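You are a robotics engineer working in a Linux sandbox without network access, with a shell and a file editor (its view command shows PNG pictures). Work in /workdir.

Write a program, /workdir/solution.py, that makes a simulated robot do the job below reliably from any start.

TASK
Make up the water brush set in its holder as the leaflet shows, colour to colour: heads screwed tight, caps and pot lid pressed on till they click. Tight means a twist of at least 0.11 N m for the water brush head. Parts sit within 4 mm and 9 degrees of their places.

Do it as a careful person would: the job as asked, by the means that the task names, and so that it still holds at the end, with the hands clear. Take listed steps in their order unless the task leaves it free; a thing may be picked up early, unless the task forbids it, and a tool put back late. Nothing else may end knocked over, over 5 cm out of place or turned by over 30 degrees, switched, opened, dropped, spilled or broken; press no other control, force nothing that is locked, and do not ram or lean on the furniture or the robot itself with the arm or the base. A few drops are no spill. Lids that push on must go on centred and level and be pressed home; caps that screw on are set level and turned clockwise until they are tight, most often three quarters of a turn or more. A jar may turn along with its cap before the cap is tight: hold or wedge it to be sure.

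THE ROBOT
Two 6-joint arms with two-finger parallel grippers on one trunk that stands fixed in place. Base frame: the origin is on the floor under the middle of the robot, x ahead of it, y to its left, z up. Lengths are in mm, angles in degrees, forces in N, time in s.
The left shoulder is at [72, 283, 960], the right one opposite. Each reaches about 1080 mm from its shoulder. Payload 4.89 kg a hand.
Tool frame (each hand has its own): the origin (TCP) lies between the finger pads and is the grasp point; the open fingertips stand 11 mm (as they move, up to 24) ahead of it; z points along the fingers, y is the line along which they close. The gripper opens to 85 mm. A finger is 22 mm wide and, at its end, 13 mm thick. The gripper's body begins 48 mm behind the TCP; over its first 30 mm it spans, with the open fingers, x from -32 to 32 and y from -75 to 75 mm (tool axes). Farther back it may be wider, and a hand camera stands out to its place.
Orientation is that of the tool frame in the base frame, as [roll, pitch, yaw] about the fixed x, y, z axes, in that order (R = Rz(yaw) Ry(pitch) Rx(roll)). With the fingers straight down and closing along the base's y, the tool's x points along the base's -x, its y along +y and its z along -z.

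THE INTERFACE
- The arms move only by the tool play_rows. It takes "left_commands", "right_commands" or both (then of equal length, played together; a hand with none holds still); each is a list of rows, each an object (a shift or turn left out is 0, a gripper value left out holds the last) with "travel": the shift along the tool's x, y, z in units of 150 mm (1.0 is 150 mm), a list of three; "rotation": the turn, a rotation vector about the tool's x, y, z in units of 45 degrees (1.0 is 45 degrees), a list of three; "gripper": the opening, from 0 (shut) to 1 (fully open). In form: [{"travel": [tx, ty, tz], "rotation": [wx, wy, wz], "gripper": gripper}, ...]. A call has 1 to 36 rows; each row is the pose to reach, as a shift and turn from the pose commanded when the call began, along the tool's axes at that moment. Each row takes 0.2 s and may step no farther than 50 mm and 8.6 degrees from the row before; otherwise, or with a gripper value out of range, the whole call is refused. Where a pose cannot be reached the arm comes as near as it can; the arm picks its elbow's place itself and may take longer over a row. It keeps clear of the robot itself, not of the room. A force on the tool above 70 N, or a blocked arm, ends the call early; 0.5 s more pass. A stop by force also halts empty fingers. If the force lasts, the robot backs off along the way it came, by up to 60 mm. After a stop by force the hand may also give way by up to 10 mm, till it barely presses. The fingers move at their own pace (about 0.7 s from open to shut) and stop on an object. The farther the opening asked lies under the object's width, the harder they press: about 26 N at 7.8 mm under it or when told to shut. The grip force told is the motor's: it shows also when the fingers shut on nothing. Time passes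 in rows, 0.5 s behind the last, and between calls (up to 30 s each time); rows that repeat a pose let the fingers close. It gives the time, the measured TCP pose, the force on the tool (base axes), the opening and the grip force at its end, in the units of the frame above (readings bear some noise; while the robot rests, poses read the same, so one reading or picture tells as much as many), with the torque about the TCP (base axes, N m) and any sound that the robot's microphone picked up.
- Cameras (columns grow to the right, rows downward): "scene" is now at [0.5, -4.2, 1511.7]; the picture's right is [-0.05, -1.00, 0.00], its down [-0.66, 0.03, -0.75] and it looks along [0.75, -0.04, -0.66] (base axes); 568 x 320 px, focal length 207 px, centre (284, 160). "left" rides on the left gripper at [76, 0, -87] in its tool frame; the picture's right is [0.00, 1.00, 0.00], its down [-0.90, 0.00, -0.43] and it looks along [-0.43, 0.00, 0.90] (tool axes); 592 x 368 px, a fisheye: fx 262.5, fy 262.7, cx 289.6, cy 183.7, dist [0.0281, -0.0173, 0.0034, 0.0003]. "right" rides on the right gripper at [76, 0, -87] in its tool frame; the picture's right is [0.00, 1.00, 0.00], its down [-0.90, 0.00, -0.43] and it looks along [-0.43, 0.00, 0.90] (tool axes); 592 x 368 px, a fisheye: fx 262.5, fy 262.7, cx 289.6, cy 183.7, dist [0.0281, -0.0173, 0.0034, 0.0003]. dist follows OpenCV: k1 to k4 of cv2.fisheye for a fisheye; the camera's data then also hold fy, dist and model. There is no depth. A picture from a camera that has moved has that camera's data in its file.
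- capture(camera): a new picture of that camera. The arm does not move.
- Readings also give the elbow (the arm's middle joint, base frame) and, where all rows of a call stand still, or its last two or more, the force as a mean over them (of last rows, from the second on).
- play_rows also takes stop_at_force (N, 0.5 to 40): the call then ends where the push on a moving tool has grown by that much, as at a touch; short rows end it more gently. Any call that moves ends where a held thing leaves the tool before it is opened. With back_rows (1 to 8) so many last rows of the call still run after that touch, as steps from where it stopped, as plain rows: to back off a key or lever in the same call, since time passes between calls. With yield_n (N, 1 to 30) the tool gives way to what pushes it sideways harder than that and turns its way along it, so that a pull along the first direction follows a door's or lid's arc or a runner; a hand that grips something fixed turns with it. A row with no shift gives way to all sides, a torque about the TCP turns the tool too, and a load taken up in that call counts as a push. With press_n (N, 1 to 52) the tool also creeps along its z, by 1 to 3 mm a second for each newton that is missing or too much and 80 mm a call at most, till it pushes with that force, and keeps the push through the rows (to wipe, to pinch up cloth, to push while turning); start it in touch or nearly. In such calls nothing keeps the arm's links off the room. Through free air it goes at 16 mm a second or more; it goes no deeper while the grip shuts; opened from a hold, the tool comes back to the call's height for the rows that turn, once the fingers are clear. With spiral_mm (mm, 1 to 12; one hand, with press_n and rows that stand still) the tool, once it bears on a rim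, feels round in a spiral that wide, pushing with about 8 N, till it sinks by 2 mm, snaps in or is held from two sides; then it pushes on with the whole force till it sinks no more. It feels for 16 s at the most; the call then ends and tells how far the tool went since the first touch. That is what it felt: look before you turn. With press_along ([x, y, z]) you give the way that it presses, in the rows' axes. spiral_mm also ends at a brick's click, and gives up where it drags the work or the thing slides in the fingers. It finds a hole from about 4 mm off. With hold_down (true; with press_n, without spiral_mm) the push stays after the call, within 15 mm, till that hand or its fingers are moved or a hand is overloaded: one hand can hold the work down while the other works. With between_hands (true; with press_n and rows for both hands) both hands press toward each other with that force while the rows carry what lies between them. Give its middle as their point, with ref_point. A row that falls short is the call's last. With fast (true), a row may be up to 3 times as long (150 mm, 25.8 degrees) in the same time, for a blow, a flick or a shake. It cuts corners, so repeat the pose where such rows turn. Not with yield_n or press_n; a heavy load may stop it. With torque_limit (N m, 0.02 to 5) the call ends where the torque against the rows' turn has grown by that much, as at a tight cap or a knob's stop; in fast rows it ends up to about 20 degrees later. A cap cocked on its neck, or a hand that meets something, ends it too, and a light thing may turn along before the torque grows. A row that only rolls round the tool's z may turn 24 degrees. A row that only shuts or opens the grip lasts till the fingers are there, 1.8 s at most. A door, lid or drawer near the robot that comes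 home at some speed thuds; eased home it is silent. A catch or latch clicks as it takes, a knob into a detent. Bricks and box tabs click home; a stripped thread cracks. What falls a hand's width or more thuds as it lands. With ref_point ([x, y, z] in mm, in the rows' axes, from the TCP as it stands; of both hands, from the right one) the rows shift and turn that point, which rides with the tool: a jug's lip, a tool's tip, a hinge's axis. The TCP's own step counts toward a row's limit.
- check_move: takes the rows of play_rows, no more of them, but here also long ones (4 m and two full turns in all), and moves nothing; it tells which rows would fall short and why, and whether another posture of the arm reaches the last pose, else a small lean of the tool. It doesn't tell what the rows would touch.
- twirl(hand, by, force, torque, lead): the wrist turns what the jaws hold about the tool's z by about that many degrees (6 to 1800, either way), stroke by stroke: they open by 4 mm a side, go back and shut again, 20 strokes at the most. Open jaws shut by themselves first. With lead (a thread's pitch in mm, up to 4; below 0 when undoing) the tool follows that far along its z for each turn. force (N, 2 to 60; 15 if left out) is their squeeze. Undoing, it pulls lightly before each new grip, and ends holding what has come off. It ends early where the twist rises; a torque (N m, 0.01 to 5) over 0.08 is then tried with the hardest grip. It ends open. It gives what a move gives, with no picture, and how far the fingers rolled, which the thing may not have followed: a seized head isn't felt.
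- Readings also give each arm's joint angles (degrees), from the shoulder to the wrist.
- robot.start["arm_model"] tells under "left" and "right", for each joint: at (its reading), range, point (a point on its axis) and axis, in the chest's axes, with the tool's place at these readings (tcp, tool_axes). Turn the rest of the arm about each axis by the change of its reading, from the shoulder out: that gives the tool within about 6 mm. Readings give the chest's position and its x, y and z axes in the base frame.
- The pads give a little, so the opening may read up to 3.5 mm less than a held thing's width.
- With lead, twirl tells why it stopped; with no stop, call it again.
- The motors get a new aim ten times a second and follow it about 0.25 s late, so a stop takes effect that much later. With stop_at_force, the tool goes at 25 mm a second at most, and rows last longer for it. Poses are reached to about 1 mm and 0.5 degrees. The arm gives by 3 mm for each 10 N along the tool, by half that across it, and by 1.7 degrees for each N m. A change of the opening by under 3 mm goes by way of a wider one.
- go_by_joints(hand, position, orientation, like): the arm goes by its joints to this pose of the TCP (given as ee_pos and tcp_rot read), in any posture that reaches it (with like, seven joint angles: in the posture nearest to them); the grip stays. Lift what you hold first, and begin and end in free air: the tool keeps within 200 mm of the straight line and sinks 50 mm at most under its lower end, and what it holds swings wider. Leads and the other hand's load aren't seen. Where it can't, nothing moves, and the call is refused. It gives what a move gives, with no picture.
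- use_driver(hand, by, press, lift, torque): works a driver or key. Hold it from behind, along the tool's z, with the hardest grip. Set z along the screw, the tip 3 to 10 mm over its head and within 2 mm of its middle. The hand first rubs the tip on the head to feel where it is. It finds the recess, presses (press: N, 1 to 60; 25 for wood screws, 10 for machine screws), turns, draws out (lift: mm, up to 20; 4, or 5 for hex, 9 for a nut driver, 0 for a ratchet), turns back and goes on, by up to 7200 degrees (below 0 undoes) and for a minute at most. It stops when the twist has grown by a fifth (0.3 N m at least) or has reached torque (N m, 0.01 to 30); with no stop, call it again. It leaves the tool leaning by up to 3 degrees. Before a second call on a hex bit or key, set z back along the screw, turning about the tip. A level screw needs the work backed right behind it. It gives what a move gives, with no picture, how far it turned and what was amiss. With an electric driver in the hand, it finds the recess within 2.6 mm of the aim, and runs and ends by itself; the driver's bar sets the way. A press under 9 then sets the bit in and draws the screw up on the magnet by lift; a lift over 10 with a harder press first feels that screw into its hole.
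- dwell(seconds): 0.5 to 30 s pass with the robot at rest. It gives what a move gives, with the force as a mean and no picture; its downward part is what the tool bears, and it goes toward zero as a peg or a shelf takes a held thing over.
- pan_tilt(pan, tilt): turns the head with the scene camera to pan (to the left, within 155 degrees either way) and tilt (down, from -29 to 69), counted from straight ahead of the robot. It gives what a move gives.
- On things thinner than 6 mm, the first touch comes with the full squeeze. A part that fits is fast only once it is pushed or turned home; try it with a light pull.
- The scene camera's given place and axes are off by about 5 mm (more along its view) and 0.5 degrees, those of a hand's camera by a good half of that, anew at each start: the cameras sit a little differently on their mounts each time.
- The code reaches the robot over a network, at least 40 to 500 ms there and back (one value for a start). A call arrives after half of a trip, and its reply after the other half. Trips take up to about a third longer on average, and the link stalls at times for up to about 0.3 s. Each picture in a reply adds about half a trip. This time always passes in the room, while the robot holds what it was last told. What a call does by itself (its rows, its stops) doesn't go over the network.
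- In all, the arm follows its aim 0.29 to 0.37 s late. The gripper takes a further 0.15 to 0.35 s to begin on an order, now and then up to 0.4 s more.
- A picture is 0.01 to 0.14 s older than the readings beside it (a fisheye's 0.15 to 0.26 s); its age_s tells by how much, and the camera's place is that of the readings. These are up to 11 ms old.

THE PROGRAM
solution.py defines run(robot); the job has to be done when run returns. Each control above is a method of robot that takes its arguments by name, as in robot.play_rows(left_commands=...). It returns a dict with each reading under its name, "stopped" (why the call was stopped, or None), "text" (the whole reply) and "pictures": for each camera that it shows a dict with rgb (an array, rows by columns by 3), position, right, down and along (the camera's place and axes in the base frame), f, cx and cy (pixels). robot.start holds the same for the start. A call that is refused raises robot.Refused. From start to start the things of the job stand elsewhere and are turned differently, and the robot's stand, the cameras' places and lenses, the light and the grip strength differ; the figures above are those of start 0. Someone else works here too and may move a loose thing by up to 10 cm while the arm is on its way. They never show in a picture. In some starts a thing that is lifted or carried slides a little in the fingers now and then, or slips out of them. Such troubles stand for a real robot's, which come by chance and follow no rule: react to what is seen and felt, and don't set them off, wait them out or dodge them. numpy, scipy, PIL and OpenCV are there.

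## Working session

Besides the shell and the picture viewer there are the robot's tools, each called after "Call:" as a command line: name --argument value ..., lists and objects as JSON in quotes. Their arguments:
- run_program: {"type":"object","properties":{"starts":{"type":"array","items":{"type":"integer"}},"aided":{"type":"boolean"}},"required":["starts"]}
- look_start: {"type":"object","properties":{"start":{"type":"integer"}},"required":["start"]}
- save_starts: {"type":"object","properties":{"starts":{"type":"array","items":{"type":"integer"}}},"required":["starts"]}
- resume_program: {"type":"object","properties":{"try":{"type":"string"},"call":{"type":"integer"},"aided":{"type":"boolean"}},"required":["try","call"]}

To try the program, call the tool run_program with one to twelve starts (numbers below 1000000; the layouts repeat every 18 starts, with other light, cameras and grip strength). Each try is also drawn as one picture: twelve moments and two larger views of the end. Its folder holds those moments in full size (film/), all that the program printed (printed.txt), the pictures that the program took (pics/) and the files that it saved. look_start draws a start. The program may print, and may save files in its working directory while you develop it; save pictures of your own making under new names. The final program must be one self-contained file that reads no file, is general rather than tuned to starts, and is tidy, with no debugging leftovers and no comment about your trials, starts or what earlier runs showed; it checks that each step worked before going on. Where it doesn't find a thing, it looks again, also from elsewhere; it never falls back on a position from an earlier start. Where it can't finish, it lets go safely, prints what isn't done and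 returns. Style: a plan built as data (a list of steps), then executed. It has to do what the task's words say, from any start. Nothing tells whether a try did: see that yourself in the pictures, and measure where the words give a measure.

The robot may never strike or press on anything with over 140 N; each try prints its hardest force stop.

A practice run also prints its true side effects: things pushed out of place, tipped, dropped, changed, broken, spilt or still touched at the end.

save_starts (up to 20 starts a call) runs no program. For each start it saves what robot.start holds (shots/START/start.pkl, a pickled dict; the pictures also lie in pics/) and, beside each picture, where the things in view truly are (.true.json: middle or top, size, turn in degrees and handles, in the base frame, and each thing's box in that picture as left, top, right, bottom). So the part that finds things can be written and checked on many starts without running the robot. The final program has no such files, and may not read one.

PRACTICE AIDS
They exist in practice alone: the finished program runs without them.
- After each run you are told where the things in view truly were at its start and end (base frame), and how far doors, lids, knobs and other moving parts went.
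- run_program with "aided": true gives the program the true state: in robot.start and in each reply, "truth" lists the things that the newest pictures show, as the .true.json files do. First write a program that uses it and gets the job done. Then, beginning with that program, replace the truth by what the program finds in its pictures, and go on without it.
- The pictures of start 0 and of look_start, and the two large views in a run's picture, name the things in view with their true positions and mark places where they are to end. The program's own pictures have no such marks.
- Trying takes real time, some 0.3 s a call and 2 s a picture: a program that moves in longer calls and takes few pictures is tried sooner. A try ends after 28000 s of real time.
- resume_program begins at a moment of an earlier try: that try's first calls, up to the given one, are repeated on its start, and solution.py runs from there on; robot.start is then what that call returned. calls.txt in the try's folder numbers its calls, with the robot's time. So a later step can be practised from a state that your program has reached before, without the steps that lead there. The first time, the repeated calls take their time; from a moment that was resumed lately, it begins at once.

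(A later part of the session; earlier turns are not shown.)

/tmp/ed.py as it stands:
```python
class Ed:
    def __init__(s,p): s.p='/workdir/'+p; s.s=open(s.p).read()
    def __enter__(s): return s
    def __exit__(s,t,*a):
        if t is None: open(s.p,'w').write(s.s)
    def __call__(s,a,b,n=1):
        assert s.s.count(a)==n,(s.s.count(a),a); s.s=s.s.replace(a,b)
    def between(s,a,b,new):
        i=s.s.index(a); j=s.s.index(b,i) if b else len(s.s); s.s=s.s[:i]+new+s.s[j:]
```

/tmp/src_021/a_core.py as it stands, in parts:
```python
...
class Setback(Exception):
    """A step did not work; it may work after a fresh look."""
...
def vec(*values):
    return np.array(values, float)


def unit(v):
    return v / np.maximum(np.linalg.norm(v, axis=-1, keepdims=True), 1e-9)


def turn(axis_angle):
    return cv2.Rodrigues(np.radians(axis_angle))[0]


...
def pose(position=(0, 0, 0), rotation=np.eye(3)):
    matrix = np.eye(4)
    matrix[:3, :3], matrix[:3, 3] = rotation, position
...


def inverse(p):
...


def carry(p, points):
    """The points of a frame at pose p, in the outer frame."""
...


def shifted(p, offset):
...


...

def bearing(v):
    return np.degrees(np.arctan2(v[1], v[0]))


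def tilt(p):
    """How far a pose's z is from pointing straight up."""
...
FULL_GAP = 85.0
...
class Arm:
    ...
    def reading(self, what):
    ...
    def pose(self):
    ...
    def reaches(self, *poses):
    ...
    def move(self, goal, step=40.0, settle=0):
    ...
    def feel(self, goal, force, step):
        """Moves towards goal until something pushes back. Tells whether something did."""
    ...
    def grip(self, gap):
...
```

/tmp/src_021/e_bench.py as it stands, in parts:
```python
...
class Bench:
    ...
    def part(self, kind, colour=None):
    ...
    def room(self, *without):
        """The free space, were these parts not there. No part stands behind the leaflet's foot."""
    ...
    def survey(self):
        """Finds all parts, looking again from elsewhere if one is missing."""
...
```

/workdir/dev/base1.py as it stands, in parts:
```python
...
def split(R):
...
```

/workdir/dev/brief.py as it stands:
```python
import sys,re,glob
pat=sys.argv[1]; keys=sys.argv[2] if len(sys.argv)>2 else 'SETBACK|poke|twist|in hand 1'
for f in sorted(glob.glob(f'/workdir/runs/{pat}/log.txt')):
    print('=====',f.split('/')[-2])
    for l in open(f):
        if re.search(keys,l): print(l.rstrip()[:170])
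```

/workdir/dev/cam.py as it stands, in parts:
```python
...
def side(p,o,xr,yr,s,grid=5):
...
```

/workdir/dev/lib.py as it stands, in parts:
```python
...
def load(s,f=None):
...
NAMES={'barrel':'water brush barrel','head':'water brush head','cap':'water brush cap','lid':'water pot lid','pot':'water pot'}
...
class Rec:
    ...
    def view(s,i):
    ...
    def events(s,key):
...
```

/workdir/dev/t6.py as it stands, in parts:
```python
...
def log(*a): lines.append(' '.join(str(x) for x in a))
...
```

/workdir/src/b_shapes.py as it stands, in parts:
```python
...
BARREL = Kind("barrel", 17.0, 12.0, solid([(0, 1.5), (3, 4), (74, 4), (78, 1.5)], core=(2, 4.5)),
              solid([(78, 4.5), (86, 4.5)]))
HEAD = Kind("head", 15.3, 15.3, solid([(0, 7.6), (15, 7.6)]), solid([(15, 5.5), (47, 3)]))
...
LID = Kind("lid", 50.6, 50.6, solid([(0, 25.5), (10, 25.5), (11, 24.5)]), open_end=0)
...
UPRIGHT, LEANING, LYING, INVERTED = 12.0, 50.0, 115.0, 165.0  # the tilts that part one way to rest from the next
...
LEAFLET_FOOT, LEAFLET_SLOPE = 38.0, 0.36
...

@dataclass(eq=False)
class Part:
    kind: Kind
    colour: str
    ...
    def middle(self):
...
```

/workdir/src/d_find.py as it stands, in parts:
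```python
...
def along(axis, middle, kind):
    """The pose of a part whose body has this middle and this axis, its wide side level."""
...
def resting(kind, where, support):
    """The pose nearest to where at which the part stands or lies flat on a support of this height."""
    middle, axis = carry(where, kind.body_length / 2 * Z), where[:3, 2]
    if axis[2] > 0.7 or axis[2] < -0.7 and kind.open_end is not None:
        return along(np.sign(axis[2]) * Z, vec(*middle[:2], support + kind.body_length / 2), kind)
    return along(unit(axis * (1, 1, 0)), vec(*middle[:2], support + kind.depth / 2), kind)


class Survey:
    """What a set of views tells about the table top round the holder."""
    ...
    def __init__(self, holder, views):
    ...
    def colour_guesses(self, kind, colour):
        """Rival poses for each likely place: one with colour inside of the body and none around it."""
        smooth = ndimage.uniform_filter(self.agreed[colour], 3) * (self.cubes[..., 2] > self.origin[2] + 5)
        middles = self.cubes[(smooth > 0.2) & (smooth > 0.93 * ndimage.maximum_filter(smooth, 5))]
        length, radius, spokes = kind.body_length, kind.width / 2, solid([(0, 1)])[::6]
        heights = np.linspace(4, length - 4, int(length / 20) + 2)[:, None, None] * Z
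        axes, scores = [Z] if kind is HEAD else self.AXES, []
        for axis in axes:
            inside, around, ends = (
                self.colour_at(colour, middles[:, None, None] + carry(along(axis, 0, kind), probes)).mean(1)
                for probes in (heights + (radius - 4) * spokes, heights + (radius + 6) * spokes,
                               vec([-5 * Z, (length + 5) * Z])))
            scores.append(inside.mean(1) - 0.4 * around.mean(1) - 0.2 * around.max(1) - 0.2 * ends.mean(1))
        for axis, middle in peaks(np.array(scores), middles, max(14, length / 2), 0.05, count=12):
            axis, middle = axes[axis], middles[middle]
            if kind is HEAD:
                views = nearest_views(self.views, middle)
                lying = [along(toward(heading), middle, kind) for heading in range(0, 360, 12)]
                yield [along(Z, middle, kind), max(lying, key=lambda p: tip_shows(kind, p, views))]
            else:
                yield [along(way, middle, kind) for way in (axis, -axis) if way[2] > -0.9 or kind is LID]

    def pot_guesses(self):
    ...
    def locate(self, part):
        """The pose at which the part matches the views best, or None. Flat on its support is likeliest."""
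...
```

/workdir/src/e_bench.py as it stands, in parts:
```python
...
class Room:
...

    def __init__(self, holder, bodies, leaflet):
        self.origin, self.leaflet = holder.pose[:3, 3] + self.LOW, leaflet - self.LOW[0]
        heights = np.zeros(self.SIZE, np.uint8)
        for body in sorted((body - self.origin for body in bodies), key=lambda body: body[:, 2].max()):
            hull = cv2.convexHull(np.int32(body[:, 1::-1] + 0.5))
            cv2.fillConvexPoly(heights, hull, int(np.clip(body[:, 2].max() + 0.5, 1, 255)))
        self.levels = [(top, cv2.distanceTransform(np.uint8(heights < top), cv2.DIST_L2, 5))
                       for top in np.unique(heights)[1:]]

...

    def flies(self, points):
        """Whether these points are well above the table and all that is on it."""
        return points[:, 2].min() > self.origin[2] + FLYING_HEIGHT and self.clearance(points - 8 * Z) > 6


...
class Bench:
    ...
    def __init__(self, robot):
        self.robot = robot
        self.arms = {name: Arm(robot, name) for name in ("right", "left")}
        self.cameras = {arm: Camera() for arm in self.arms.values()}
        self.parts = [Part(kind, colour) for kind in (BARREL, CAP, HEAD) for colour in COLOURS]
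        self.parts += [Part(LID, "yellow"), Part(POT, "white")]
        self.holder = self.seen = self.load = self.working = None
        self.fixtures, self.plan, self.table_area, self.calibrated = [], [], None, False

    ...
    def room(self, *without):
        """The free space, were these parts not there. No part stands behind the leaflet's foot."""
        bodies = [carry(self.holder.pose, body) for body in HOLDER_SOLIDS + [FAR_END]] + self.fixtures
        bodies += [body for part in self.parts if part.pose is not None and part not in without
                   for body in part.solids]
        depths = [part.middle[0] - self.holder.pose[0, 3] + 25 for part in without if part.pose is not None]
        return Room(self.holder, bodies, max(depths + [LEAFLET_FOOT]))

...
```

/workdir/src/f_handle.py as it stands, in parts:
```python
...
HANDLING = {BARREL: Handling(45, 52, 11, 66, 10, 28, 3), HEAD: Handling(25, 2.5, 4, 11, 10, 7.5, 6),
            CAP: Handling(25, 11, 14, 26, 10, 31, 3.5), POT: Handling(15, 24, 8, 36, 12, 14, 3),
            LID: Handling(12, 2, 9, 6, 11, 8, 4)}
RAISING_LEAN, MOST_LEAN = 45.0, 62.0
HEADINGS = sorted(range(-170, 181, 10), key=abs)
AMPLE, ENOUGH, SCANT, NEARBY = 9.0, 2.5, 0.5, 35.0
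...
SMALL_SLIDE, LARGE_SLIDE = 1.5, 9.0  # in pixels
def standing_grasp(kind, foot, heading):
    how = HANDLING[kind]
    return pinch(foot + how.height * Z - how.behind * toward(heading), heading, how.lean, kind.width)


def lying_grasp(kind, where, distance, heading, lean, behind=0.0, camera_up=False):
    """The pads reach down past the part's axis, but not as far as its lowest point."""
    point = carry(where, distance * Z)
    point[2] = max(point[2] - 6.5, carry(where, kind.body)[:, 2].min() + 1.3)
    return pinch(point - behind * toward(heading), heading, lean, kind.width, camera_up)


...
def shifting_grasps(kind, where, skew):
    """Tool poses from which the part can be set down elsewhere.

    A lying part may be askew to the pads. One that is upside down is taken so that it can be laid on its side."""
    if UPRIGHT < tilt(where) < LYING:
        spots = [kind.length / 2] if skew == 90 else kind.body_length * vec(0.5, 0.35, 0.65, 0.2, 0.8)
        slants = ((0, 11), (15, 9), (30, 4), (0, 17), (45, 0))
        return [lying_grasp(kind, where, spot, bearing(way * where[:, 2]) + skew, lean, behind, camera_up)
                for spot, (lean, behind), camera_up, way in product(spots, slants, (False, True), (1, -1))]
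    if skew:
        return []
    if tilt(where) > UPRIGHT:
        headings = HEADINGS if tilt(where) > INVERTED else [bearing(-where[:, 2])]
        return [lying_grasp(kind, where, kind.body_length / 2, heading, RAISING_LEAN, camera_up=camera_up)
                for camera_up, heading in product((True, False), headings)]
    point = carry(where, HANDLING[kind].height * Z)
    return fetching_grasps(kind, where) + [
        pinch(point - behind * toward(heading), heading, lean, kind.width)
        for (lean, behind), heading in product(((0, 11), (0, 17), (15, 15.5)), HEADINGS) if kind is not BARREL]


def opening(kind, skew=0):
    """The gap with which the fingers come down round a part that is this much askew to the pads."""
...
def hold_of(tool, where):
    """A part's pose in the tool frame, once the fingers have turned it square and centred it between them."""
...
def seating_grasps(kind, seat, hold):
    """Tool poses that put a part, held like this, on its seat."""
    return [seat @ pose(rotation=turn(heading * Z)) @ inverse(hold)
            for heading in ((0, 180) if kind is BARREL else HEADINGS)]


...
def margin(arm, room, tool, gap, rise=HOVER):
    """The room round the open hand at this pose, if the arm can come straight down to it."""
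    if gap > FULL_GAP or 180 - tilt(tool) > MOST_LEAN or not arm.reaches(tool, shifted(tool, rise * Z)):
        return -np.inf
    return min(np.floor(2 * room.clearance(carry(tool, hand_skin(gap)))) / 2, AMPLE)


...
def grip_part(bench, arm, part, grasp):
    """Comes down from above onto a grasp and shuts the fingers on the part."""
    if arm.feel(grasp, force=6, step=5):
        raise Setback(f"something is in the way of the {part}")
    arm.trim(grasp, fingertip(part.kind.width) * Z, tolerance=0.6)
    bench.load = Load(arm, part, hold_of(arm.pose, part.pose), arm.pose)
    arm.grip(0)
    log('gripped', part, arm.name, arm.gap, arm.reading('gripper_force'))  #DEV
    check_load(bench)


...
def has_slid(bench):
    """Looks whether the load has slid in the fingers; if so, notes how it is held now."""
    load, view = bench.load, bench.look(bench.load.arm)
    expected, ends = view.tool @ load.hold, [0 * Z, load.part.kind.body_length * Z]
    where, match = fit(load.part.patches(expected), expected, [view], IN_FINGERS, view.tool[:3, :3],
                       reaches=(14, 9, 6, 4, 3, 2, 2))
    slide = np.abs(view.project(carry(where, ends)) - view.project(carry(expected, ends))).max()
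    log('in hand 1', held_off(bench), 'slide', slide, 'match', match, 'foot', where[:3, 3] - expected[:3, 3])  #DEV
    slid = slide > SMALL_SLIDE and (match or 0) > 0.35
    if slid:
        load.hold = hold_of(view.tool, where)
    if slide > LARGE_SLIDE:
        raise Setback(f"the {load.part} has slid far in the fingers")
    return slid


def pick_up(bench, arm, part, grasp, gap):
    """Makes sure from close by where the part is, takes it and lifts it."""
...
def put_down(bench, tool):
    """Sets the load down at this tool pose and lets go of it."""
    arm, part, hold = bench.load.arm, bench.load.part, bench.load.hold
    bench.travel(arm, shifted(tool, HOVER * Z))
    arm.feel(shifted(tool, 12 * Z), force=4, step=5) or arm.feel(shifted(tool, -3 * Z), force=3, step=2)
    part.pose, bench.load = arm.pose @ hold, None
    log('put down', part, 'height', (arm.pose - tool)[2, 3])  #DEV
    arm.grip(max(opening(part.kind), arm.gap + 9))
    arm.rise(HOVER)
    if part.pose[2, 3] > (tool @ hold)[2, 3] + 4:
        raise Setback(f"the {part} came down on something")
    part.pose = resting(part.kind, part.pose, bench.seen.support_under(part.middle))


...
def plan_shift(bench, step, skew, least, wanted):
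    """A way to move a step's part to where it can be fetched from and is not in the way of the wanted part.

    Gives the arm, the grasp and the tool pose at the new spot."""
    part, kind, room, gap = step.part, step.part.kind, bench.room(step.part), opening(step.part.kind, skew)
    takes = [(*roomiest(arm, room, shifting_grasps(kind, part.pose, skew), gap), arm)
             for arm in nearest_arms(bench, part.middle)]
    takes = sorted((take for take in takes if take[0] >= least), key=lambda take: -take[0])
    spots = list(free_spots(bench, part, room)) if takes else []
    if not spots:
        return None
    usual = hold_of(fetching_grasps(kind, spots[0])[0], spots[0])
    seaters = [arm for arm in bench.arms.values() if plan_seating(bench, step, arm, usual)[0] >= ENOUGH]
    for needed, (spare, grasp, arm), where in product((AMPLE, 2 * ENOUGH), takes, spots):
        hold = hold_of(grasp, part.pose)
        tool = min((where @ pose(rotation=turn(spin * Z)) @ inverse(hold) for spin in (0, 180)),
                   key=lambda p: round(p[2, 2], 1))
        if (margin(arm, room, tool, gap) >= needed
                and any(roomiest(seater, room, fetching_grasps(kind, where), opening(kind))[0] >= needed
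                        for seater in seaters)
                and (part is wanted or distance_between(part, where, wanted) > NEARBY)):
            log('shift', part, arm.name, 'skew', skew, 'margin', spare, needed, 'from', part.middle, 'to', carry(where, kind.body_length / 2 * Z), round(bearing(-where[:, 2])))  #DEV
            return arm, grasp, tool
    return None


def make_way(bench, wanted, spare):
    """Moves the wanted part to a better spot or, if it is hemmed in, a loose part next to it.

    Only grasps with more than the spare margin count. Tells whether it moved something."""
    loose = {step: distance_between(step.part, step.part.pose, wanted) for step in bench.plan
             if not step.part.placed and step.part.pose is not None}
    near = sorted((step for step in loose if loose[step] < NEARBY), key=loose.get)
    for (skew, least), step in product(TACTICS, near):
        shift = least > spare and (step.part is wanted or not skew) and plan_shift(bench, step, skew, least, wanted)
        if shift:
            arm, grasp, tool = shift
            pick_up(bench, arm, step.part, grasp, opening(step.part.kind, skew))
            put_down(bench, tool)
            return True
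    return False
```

```bash
cd /workdir && python - <<'EOF'
import re,glob,collections,numpy as np
st=collections.defaultdict(list)
for f in sorted(glob.glob('/workdir/runs/019_*/log.txt')+glob.glob('/workdir/runs/02[0-3]_*/log.txt')):
    cur=None
    for l in open(f):
        m=re.search(r'gripped (\w+) (\w+)',l)
        if m: cur=m.group(2)
        m=re.search(r'in hand 1 .*slide ([0-9.]+) match ([0-9.]+)',l)
        if m: st[cur].append((float(m[2]),float(m[1]),f.split('/')[-2]))
for k,v in st.items(): print(k,len(v),sorted(v)[:6])
EOF
python dev/brief.py '023_*' 'in hand|poke' | awk '/in hand/{h=$0; n=0; next} /poke/{n++; if(n==3) print h}' | cut -c1-170; echo;  python dev/brief.py '023_*' 'in hand' | awk '{for(i=1;i<=NF;i++) if($i=="slide" && $(i+1)>1.5) print}' | cut -c1-170
```

```text
barrel 100 [(0.22, 3.45, '023_start3'), (0.62, 0.58, '019_start44'), (0.67, 0.8, '019_start37'), (0.67, 2.95, '021_start54'), (0.69, 1.16, '021_start55'), (0.69, 1.84, '021_start50')]
head 82 [(0.0, 0.0, '023_start2'), (0.19, 5.57, '023_start5'), (0.29, 0.21, '023_start5'), (0.33, 0.52, '023_start3'), (0.35, 0.15, '021_start53'), (0.35, 0.93, '021_start66')]
cap 78 [(0.5, 0.72, '021_start51'), (0.68, 1.74, '023_start5'), (0.77, 0.63, '021_start54'), (0.78, 0.39, '019_start45'), (0.8, 0.67, '019_start42'), (0.82, 0.46, '019_start36')]
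pot 34 [(0.6, 1.19, '020_start3'), (0.61, 0.82, '020_start10'), (0.67, 0.29, '020_start7'), (0.68, 0.91, '020_start0'), (0.76, 2.53, '020_start1'), (0.78, 0.78, '021_start66')]
lid 29 [(0.64, 0.46, '022_start12'), (0.69, 0.11, '022_start7'), (0.8, 1.18, '022_start1'), (0.81, 0.26, '022_start3'), (0.84, 0.56, '021_start57'), (0.84, 0.89, '019_start44')]
[145 #15] in hand 1 <off [-11.  -0.  -1.] tilt 0/19 z [792.0, 877.0]> slide 3.45 match 0.22 foot [ 0.8 -0.5 -1.8]
[1918 #112] in hand 1 <off [ 0.5  0.6 -0.4] tilt 0/0 z [818.0, 830.0]> slide 0.98 match 0.87 foot [-0.6 -0.2  1. ]

[161 #15] in hand 1 <off [-1.9 -0.2  1.4] tilt 0/4 z [789.0, 875.0]> slide 2.29 match 0.82 foot [ 4.4 -0.2 -1.2]
[145 #15] in hand 1 <off [-11.  -0.  -1.] tilt 0/19 z [792.0, 877.0]> slide 3.45 match 0.22 foot [ 0.8 -0.5 -1.8]
[442 #28] in hand 1 <off [-0.8 -0.1 -0.9] tilt 0/2 z [792.0, 878.0]> slide 3.61 match 0.83 foot [3.1 0.1 0.7]
[381 #31] in hand 1 <off [-1.3 -0.4  0.2] tilt 0/3 z [790.0, 876.0]> slide 2.86 match 0.87 foot [ 4.1 -0.1 -0.3]
[620 #48] in hand 1 <off [-0.5  0.3  0.7] tilt 0/0 z [792.0, 878.0]> slide 1.88 match 0.77 foot [ 0.8  0.1 -1.1]
[1070 #68] in hand 1 <off [-0.9 -0.2  0.6] tilt 0/2 z [847.0, 895.0]> slide 5.57 match 0.19 foot [-0.6  0.1 -2.8]
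[1884 #101] in hand 1 <off [0.1 0.4 0.6] tilt 0/0 z [888.0, 929.0]> slide 1.74 match 0.68 foot [ 0.5  0.1 -0.9]
[329 #28] in hand 1 <off [-1.  -0.1 -0.2] tilt 0/1 z [791.0, 877.0]> slide 2.02 match 0.7 foot [ 2.1  0.3 -1.1]
```

```bash
cd /workdir && python - <<'EOF'
exec(open('/tmp/ed.py').read())
with Ed('src/a_core.py') as r:
    r('''def bearing(v):
''','''def spun(p, angle):
    """Pose p turned about its own z."""
    return p @ pose(rotation=turn(angle * Z))


def bearing(v):
''')
with Ed('src/b_shapes.py') as r:
    r('''@dataclass(eq=False)
class Part:
''','''def on_edge(kind, where):
    """Whether this is the pose of a barrel that lies on its narrow side."""
    return kind is BARREL and abs(where[2, 1]) > 0.7


@dataclass(eq=False)
class Part:
''')
with Ed('src/d_find.py') as r:
    r('''    return along(unit(axis * (1, 1, 0)), vec(*middle[:2], support + kind.depth / 2), kind)
''','''    height, spin = (kind.width, 90) if on_edge(kind, where) else (kind.depth, 0)
    return spun(along(unit(axis * (1, 1, 0)), vec(*middle[:2], support + height / 2), kind), spin)
''')
    r('''                yield [along(way, middle, kind) for way in (axis, -axis) if way[2] > -0.9 or kind is LID]
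''','''                yield [spun(along(way, middle, kind), spin) for spin in ((0, 90) if kind is BARREL else (0,))
                       for way in (axis, -axis) if way[2] > -0.9 or kind is LID]
''')
with Ed('src/e_bench.py') as r:
    r('''    def __init__(self, holder, bodies, leaflet):
        self.origin, self.leaflet = holder.pose[:3, 3] + self.LOW, leaflet - self.LOW[0]
''','''    def __init__(self, holder, bodies, leaflet, blocked):
        self.origin, self.leaflet, self.blocked = holder.pose[:3, 3] + self.LOW, leaflet - self.LOW[0], blocked
''')
    r('''    def flies(self, points):
''','''    def bars(self, tool):
        """Whether the hand has met something on its way to a pose much like this one."""
        return any(np.linalg.norm((tool - other)[:3, 3]) < 4 and np.abs(tool - other)[:3, :3].max() < 0.1
                   for other in self.blocked)

    def flies(self, points):
''')
    r("self.fixtures, self.plan, self.table_area, self.calibrated = [], [], None, False",
      "self.fixtures, self.blocked, self.plan = [], [], []\n        self.table_area, self.calibrated = None, False")
    r("max(depths + [LEAFLET_FOOT]))","max(depths + [LEAFLET_FOOT]), self.blocked)")
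with Ed('src/f_handle.py') as r:
    r("RAISING_LEAN, MOST_LEAN = 45.0, 62.0","RAISING_LEAN, MOST_LEAN, TIPPING_ROLL = 45.0, 62.0, 42.0")
    r('''    point[2] = max(point[2] - 6.5, carry(where, kind.body)[:, 2].min() + 1.3)
''','''    point[2] = max(point[2] - (1.0 if on_edge(kind, where) else 6.5), carry(where, kind.body)[:, 2].min() + 1.3)
''')
    r('''    how = HANDLING[kind]
    if tilt(where) > UPRIGHT:
        lean =''','''    how = HANDLING[kind]
    if on_edge(kind, where):
        return []
    if tilt(where) > UPRIGHT:
        lean =''')
    r("vec(0.5, 0.35, 0.65, 0.2, 0.8)","vec(0.5, 0.35, 0.65, 0.2, 0.8, 0, 1)")
    r('''    return [seat @ pose(rotation=turn(heading * Z)) @ inverse(hold)
            for heading in ((0, 180) if kind is BARREL else HEADINGS)]
''','''    return [spun(seat, heading) @ inverse(hold) for heading in ((0, 180) if kind is BARREL else HEADINGS)]
''')
    r('''    if gap > FULL_GAP or 180 - tilt(tool) > MOST_LEAN or not arm.reaches(tool, shifted(tool, rise * Z)):
''','''    if (gap > FULL_GAP or 180 - tilt(tool) > MOST_LEAN or room.bars(tool)
            or not arm.reaches(tool, shifted(tool, rise * Z))):
''')
    r('''    if arm.feel(grasp, force=6, step=5):
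''','''    if arm.feel(grasp, force=6, step=5):
        bench.blocked.append(grasp)
        log('blocked at', (arm.pose - grasp)[:3, 3], arm.reading('wrist_force'), arm.reading('moment'))  #DEV
''')
    r('''    slid = slide > SMALL_SLIDE and (match or 0) > 0.35
    if slid:
        load.hold = hold_of(view.tool, where)
    if slide > LARGE_SLIDE:
        raise Setback(f"the {load.part} has slid far in the fingers")
    return slid
''','''    if (match or 0) < 0.35:
        if load.part.kind is HEAD:  # the fingers may hide most of its collar
            return False
        raise Setback(f"the {load.part} is not as it was taken")
    if slide > SMALL_SLIDE:
        load.hold = hold_of(view.tool, where)
    if slide > LARGE_SLIDE:
        raise Setback(f"the {load.part} has slid far in the fingers")
    return slide > SMALL_SLIDE
''')
    r('''    """Sets the load down at this tool pose and lets go of it."""
''','''    """Sets the load down at this tool pose and lets go of it. Fingers that are aslant draw out from under it."""
''')
    r('''    arm.grip(max(opening(part.kind), arm.gap + 9))
''','''    if abs(tool[2, 1]) > 0.3:
        arm.grip(arm.gap + 4)
        arm.move(arm.pose @ pose(-15 * Z), step=3)
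    else:
        arm.grip(max(opening(part.kind), arm.gap + 9))
''')
    r('''    Gives the arm, the grasp and the tool pose at the new spot."""''','''    Gives the arm, the grasp and the tool pose at the new spot. A barrel on edge is rolled till it will fall flat."""''')
    r('''    for needed, (spare, grasp, arm), where in product((AMPLE, 2 * ENOUGH), takes, spots):
        hold = hold_of(grasp, part.pose)
        tool = min((where @ pose(rotation=turn(spin * Z)) @ inverse(hold) for spin in (0, 180)),
                   key=lambda p: round(p[2, 2], 1))
''','''    rolls = (TIPPING_ROLL, -TIPPING_ROLL) if on_edge(kind, part.pose) else (0,)
    for needed, (spare, grasp, arm), where, roll in product((AMPLE, 2 * ENOUGH), takes, spots, rolls):
        hold = hold_of(grasp, part.pose)
        tool = min((shifted(spun(where, spin + roll), 2.5 * bool(roll) * Z) @ inverse(hold) for spin in (0, 180)),
                   key=lambda p: round(p[2, 2], 1))
''')
    r('''            arm, grasp, tool = shift
            pick_up(bench, arm, step.part, grasp, opening(step.part.kind, skew))
            put_down(bench, tool)
''','''            arm, grasp, tool = shift
            tipping = on_edge(step.part.kind, step.part.pose)
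            pick_up(bench, arm, step.part, grasp, opening(step.part.kind, skew))
            put_down(bench, tool)
            if tipping:
                bench.survey()
''')
EOF
python dev/build.py; cat dev/t13.py; cat dev/t12.py
```

```text
1699 lines
# offline: locate pot and lid in recorded surveys
exec(open('dev/lib.py').read())
DEBUG='-v' in sys.argv
for a in sys.argv[1:]:
    if a[0]=='-': continue
    run,first=a.split(':'); first=int(first)
    r=Rec(run); V=[r.view(i) for i in range(first,first+11)]; s=Survey(r.holder,V)
    old={(k,c):p for k,c,p,_ in r.R[min(first+11,len(r.R)-1)]['parts']}
    T=[t for i in range(first,first+11) for t in r.R[i]['truth'] or []]
    for part in [Part(LID,'yellow'),Part(POT,'white')][int('-p' in sys.argv):]:
        t=time.time(); w=s.locate(part); o=old[part.kind.name,part.colour]
        tr=[x for x in T if x['name']==NAMES[part.kind.name]]
        print(a,part,None if w is None else (carry(w,part.kind.length/2*Z).round(1),round(tilt(w)),round(bearing(w[:,2]))),round(s.score,2),
              '| true',tr and (tr[0]['centre'],tr[0]['tilt'],tr[0]['yaw']),'| old',None if o is None or w is None else (w-o)[:3,3].round(1),f'{time.time()-t:.1f}s',flush=True)
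# random dropped parts near the holder: can fetch plan its way?
import re
import sys; sys.argv=sys.argv[:1]+sys.argv[1:]
__name__='x'
exec(open('dev/t6.py').read())
rng=np.random.default_rng(int(sys.argv[1])); N=int(sys.argv[2])
for kind,n,zone in ((BARREL,1,'front'),(BARREL,1,'top'),(HEAD,4,'front'),(CAP,7,'front'),(HEAD,4,'top'),(CAP,7,'top')):
    res=[]; t=time.time()
    while len(res)<N:
        s=rng.choice(S); b=make(s)
        for st in b.plan[:n]: st.part.pose=st.seat(b); st.part.placed=True
        step=b.plan[n]; room=b.room(step.part)
        x,y=(rng.uniform(-95,-40),rng.uniform(-150,80)) if zone=='front' else (rng.uniform(-35,0),rng.uniform(-70,65))
        z=(-36 if zone=='front' else 0)+kind.depth/2
        where=along(toward(rng.uniform(0,360)),carry(b.holder.pose,(x,y,z)),kind)
        if room.clearance(carry(where,kind.skin)+3*Z*(zone=='top'))<0.4: continue
        step.part.pose=where; lines.clear(); play.rows=play.top=0
        try: fetch(b,step); r='+'.join(re.search(r'skew (\S+) margin (\S+)',l).expand(r'\1/\2')+('' if str(step.part) in l else 'n') for l in lines if l.startswith('shift')) or 'direct'
        except Setback as e: r=f'FAIL(s{s} {x:.0f},{y:.0f},{bearing(where[:,2]):.0f} {str(e)[:14]})'
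        res.append(r)
    print(kind.name,zone,res,round(time.time()-t),flush=True)
```

```bash
cd /workdir && python - <<'EOF'
exec(open('/tmp/ed.py').read())
with Ed('src/b_shapes.py') as r:
    r("return kind is BARREL and abs(where[2, 1]) > 0.7","return kind is BARREL and tilt(where) > UPRIGHT and abs(where[2, 1]) > abs(where[2, 0])")
EOF
cat > dev/t16.py <<'EOF'
# offline: locate barrels in recorded surveys
exec(open('dev/lib.py').read())
import re
for a in sys.argv[1:]:
    run,which=a.split(':'); r=Rec(run)
    ends=sorted({i for i,_ in r.events('found')})
    for last in eval(f'ends[{which}]'):
        V=[r.view(i) for i in range(last-10,last+1)]; s=Survey(r.holder,V)
        T=[t for i in range(last-10,last+1) for t in r.R[i]['truth'] or [] if t['name']==NAMES['barrel']]
        cols=[w[0] for i,w in r.events('found') if i==last and w[1]=='barrel']
        out=[]
        for c in cols:
            part=Part(BARREL,c); rates=[]
            orig=s.rate
            def rate(p,w,m,v):
                x=orig(p,w,m,v); rates.append((on_edge(BARREL,w),x)); return x
            s.rate=rate; w=s.locate(part); s.rate=orig
            if w is None: out.append(f'{c} None'); continue
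            cen=carry(w,43*Z); t=min(T,key=lambda t:np.linalg.norm(cen-t['centre'])) if T else None
            out.append(f"{c} {'EDGE' if on_edge(BARREL,w) else 'flat'} {max(x for e,x in rates if not e):.2f}/{max([x for e,x in rates if e]+[0]):.2f} {'' if t is None else ((cen-t['centre']).round(1),t['foot_top_z'][1])}")
        print(run,last,' | '.join(out).replace('array',''),flush=True)
EOF
timeout 570 python dev/t16.py 023_start0:1:5 023_start11:1:5 023_start16:1:5 023_start9:1:3 021_start49::1 021_start50::1 021_start51::1 021_start52::1 021_start53::1 021_start54::1 021_start55::1 021_start56::1 021_start57::1 021_start58::1 021_start66::1 021_start47::1
```

```text
Traceback (most recent call last):
  File "/workdir/dev/t16.py", line 5, in <module>
    run,which=a.split(':'); r=Rec(run)
    ^^^^^^^^^
ValueError: too many values to unpack (expected 2)
```

```bash
cd /workdir && ls -la . src dev && wc -l src/*.py && cat src/h_dev.py && cat dev/t16.py && cat dev/build.py
```

```text
.:
total 112
drwxr-xr-x  8 agent agent  4096 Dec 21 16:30 .
drwxr-xr-x 22 root  root   4096 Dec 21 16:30 ..
drwxr-xr-x  2 agent agent  4096 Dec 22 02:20 dev
drwxr-xr-x  2 agent agent  4096 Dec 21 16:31 pics
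drwxr-xr-x 95 agent agent  4096 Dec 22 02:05 runs
drwxr-xr-x 20 agent agent  4096 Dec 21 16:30 shots
-rw-r--r--  1 agent agent 79726 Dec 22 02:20 solution.py
drwxr-xr-x  2 agent agent  4096 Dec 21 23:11 src
drwxr-xr-x  3 agent agent  4096 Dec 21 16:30 start0

dev:
total 836
drwxr-xr-x 2 agent agent   4096 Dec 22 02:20 .
drwxr-xr-x 8 agent agent   4096 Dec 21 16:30 ..
-rw-r--r-- 1 agent agent   2911 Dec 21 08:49 ba.py
-rw-r--r-- 1 agent agent   1402 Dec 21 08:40 base0.py
-rw-r--r-- 1 agent agent   3806 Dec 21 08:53 base1.py
-rw-r--r-- 1 agent agent    280 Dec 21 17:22 brief.py
-rw-r--r-- 1 agent agent    398 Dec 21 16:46 build.py
-rw-r--r-- 1 agent agent   2099 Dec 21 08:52 cam.py
-rw-r--r-- 1 agent agent   1001 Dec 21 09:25 col.py
-rw-r--r-- 1 agent agent   4170 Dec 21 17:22 lib.py
-rw-r--r-- 1 agent agent    333 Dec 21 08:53 mont.py
-rw-r--r-- 1 agent agent    446 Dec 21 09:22 mont2.py
-rw-r--r-- 1 agent agent    412 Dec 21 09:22 mont3.py
-rw-r--r-- 1 agent agent    670 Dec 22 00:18 pokes.py
-rw-r--r-- 1 agent agent    436 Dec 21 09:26 pot.py
-rw-r--r-- 1 agent agent    736 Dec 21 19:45 probe_tail.py
-rw-r--r-- 1 agent agent  10593 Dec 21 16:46 survey_script.py
-rw-r--r-- 1 agent agent 703597 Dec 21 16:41 surveys.pkl
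-rw-r--r-- 1 agent agent    565 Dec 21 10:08 t.py
-rw-r--r-- 1 agent agent    764 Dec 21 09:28 t1.py
-rw-r--r-- 1 agent agent   1185 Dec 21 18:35 t10.py
-rw-r--r-- 1 agent agent   1891 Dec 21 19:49 t11.py
-rw-r--r-- 1 agent agent   1327 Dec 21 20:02 t12.py
-rw-r--r-- 1 agent agent    961 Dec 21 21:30 t13.py
-rw-r--r-- 1 agent agent   1313 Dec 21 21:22 t14.py
-rw-r--r-- 1 agent agent   1119 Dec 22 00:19 t15.py
-rw-r--r-- 1 agent agent   1224 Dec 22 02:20 t16.py
-rw-r--r-- 1 agent agent   1419 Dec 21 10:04 t2.py
-rw-r--r-- 1 agent agent   2288 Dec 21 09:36 t3.py
-rw-r--r-- 1 agent agent   1156 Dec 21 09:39 t4.py
-rw-r--r-- 1 agent agent    784 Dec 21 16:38 t5.py
-rw-r--r-- 1 agent agent   2689 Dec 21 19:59 t6.py
-rw-r--r-- 1 agent agent    817 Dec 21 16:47 t7.py
-rw-r--r-- 1 agent agent   1030 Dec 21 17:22 t8.py
-rw-r--r-- 1 agent agent    554 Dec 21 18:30 t9.py

src:
total 100
drwxr-xr-x 2 agent agent  4096 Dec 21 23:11 .
drwxr-xr-x 8 agent agent  4096 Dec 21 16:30 ..
-rw-r--r-- 1 agent agent 10205 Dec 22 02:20 a_core.py
-rw-r--r-- 1 agent agent  4129 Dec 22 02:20 b_shapes.py
-rw-r--r-- 1 agent agent 10126 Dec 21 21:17 c_vision.py
-rw-r--r-- 1 agent agent 15072 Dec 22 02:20 d_find.py
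-rw-r--r-- 1 agent agent 10305 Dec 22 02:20 e_bench.py
-rw-r--r-- 1 agent agent 13693 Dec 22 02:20 f_handle.py
-rw-r--r-- 1 agent agent 12276 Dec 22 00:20 g_steps.py
-rw-r--r-- 1 agent agent  3959 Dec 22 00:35 h_dev.py
  262 src/a_core.py
  103 src/b_shapes.py
  200 src/c_vision.py
  262 src/d_find.py
  205 src/e_bench.py
  273 src/f_handle.py
  286 src/g_steps.py
  108 src/h_dev.py
 1699 total


import pickle, time, os
DEBUG = False
RECORDS, LATEST = [], {'truth': None, 'bench': None}
TRUE_NAMES = {'barrel': 'water brush barrel', 'head': 'water brush head', 'cap': 'water brush cap', 'lid': 'water pot lid', 'pot': 'water pot'}
np.set_printoptions(precision=1, suppress=True, linewidth=200)


LOGFILE = None


def begin(bench):
    global LOGFILE
    LOGFILE = open('log.txt', 'w')
    LATEST['bench'] = bench


def now():
    b = LATEST['bench']
    return max(a.reply.get('time', 0) for a in b.arms.values()) if b else 0


def log(*items):
    print(f"[{now():.0f} #{len(RECORDS)}]", *(round(float(i), 2) if isinstance(i, (float, np.floating)) else i for i in items), file=LOGFILE, flush=True)


def record(bench, arm, reply):
    LATEST['truth'] = reply.get('truth')
    LATEST.setdefault('pool', []).append(reply.get('truth') or [])
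    L = bench.load
    pic = {k: v for k, v in reply['pictures'][arm.name].items() if k != 'rgb'}
    RECORDS.append(dict(cam=arm.name, tool=arm.pose, gap=arm.gap, truth=reply.get('truth'), time=now(), pic=pic, mount=bench.cameras[arm].mount,
                        load=L and (L.part.kind.name, L.part.colour, L.hold),
                        parts=[(p.kind.name, p.colour, p.pose, p.placed) for p in bench.parts],
                        holder=bench.holder and (bench.holder.pose, bench.holder.colours)))
    pickle.dump(RECORDS, open('records.pkl', 'wb'))


def true_one(kind, centre):
    for T in LATEST.get('pool', [])[::-1][:11]:
        T = [t for t in T if t['name'] == TRUE_NAMES[kind.name] and np.linalg.norm(centre - t['centre']) < 30]
        if T:
            return min(T, key=lambda t: np.linalg.norm(centre - t['centre']))


def off(part, where=None):
    where = part.pose if where is None else where
    if where is None:
        return ''
    c = carry(where, part.kind.length / 2 * Z)
    t = true_one(part.kind, c)
    return '' if t is None else f"<off {c - t['centre']} tilt {np.degrees(np.arccos(min(where[2, 2], 1))):.0f}/{t['tilt']} z {t['foot_top_z']}>"


def held_off(bench):
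    L = bench.load
    return off(L.part, L.arm.pose @ L.hold)


def finish(bench):
    log('finished')


def log_trouble(trouble):
    import traceback
    log('SETBACK', trouble, '' if isinstance(trouble, Setback) else 'EXCEPTION ' + traceback.format_exc())


import random
DROPS = []
ONLY = ()
FLIP = []
CHANCE = 0.5
TRIED = set()


def only(steps):
    bench = LATEST['bench']
    for s in steps:
        if s.part.kind.name in FLIP and (s.part.kind is not LID or s.stack[0].placed):
            FLIP.remove(s.part.kind.name)
            p = s.part
            p.pose = p.pose @ pose(p.kind.length * Z, turn(180 * X))
            log('FLIPPING', p)
            attempt(make_way, bench, p, -np.inf)
            attempt(free_hands, bench)
            bench.survey()
    if FLIP:
        steps = [s for s in steps if s.part.kind.name not in FLIP]
    return [s for s in steps if not ONLY or s.part.kind.name in ONLY]


def sabotage(bench, arm, path):
    L = bench.load
    if L and L.part not in TRIED and np.linalg.norm((path[-1] @ L.hold)[:2, 3] - next(s for s in bench.plan if s.part is L.part).seat(bench)[:2, 3]) < 5:
        TRIED.add(L.part)
        if random.random() > CHANCE:
            return
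        n = random.randint(max(1, len(path) // 5), max(1, 4 * len(path) // 5))
        here = inverse(arm.pose)
        rows = [{"travel": (s[:3, 3] / 150).tolist(), "rotation": (turn_of(s[:3, :3]) / 45).tolist()} for s in (here @ arm.within_reach(p) for p in path[:min(n + 3, 36)])]
        rows[max(min(n, len(rows)) - 2, 0)]["gripper"] = min((arm.gap + 6) / FULL_GAP, 1)
        arm.reply = bench.robot.play_rows(**{f"{arm.name}_commands": rows})
        log('DROPPING', L.part, 'row', n, 'of', len(path), 'foot', L.foot, 'tilt', round(tilt(arm.pose @ L.hold)))
        arm.grip(0)
        next(s for s in bench.plan if s.part is L.part).setbacks -= 1
        raise Setback('dropped on purpose')
# offline: locate barrels in recorded surveys
exec(open('dev/lib.py').read())
import re
for a in sys.argv[1:]:
    run,which=a.split(':'); r=Rec(run)
    ends=sorted({i for i,_ in r.events('found')})
    for last in eval(f'ends[{which}]'):
        V=[r.view(i) for i in range(last-10,last+1)]; s=Survey(r.holder,V)
        T=[t for i in range(last-10,last+1) for t in r.R[i]['truth'] or [] if t['name']==NAMES['barrel']]
        cols=[w[0] for i,w in r.events('found') if i==last and w[1]=='barrel']
        out=[]
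        for c in cols:
            part=Part(BARREL,c); rates=[]
            orig=s.rate
            def rate(p,w,m,v):
                x=orig(p,w,m,v); rates.append((on_edge(BARREL,w),x)); return x
            s.rate=rate; w=s.locate(part); s.rate=orig
            if w is None: out.append(f'{c} None'); continue
            cen=carry(w,43*Z); t=min(T,key=lambda t:np.linalg.norm(cen-t['centre'])) if T else None
            out.append(f"{c} {'EDGE' if on_edge(BARREL,w) else 'flat'} {max(x for e,x in rates if not e):.2f}/{max([x for e,x in rates if e]+[0]):.2f} {'' if t is None else ((cen-t['centre']).round(1),t['foot_top_z'][1])}")
        print(run,last,' | '.join(out).replace('array',''),flush=True)
import glob,sys,re
final='final' in sys.argv
out=''
for f in sorted(glob.glob('/workdir/src/[a-z]_*.py')):
    if final and 'dev' in f.split('/')[-1]: continue
    s=open(f).read()
    if final: s=''.join(l for l in s.splitlines(True) if not l.rstrip().endswith('#DEV'))
    out+=s
open('/workdir/solution.py','w').write(out)
compile(out,'solution.py','exec'); print(len(out.splitlines()),'lines')
```

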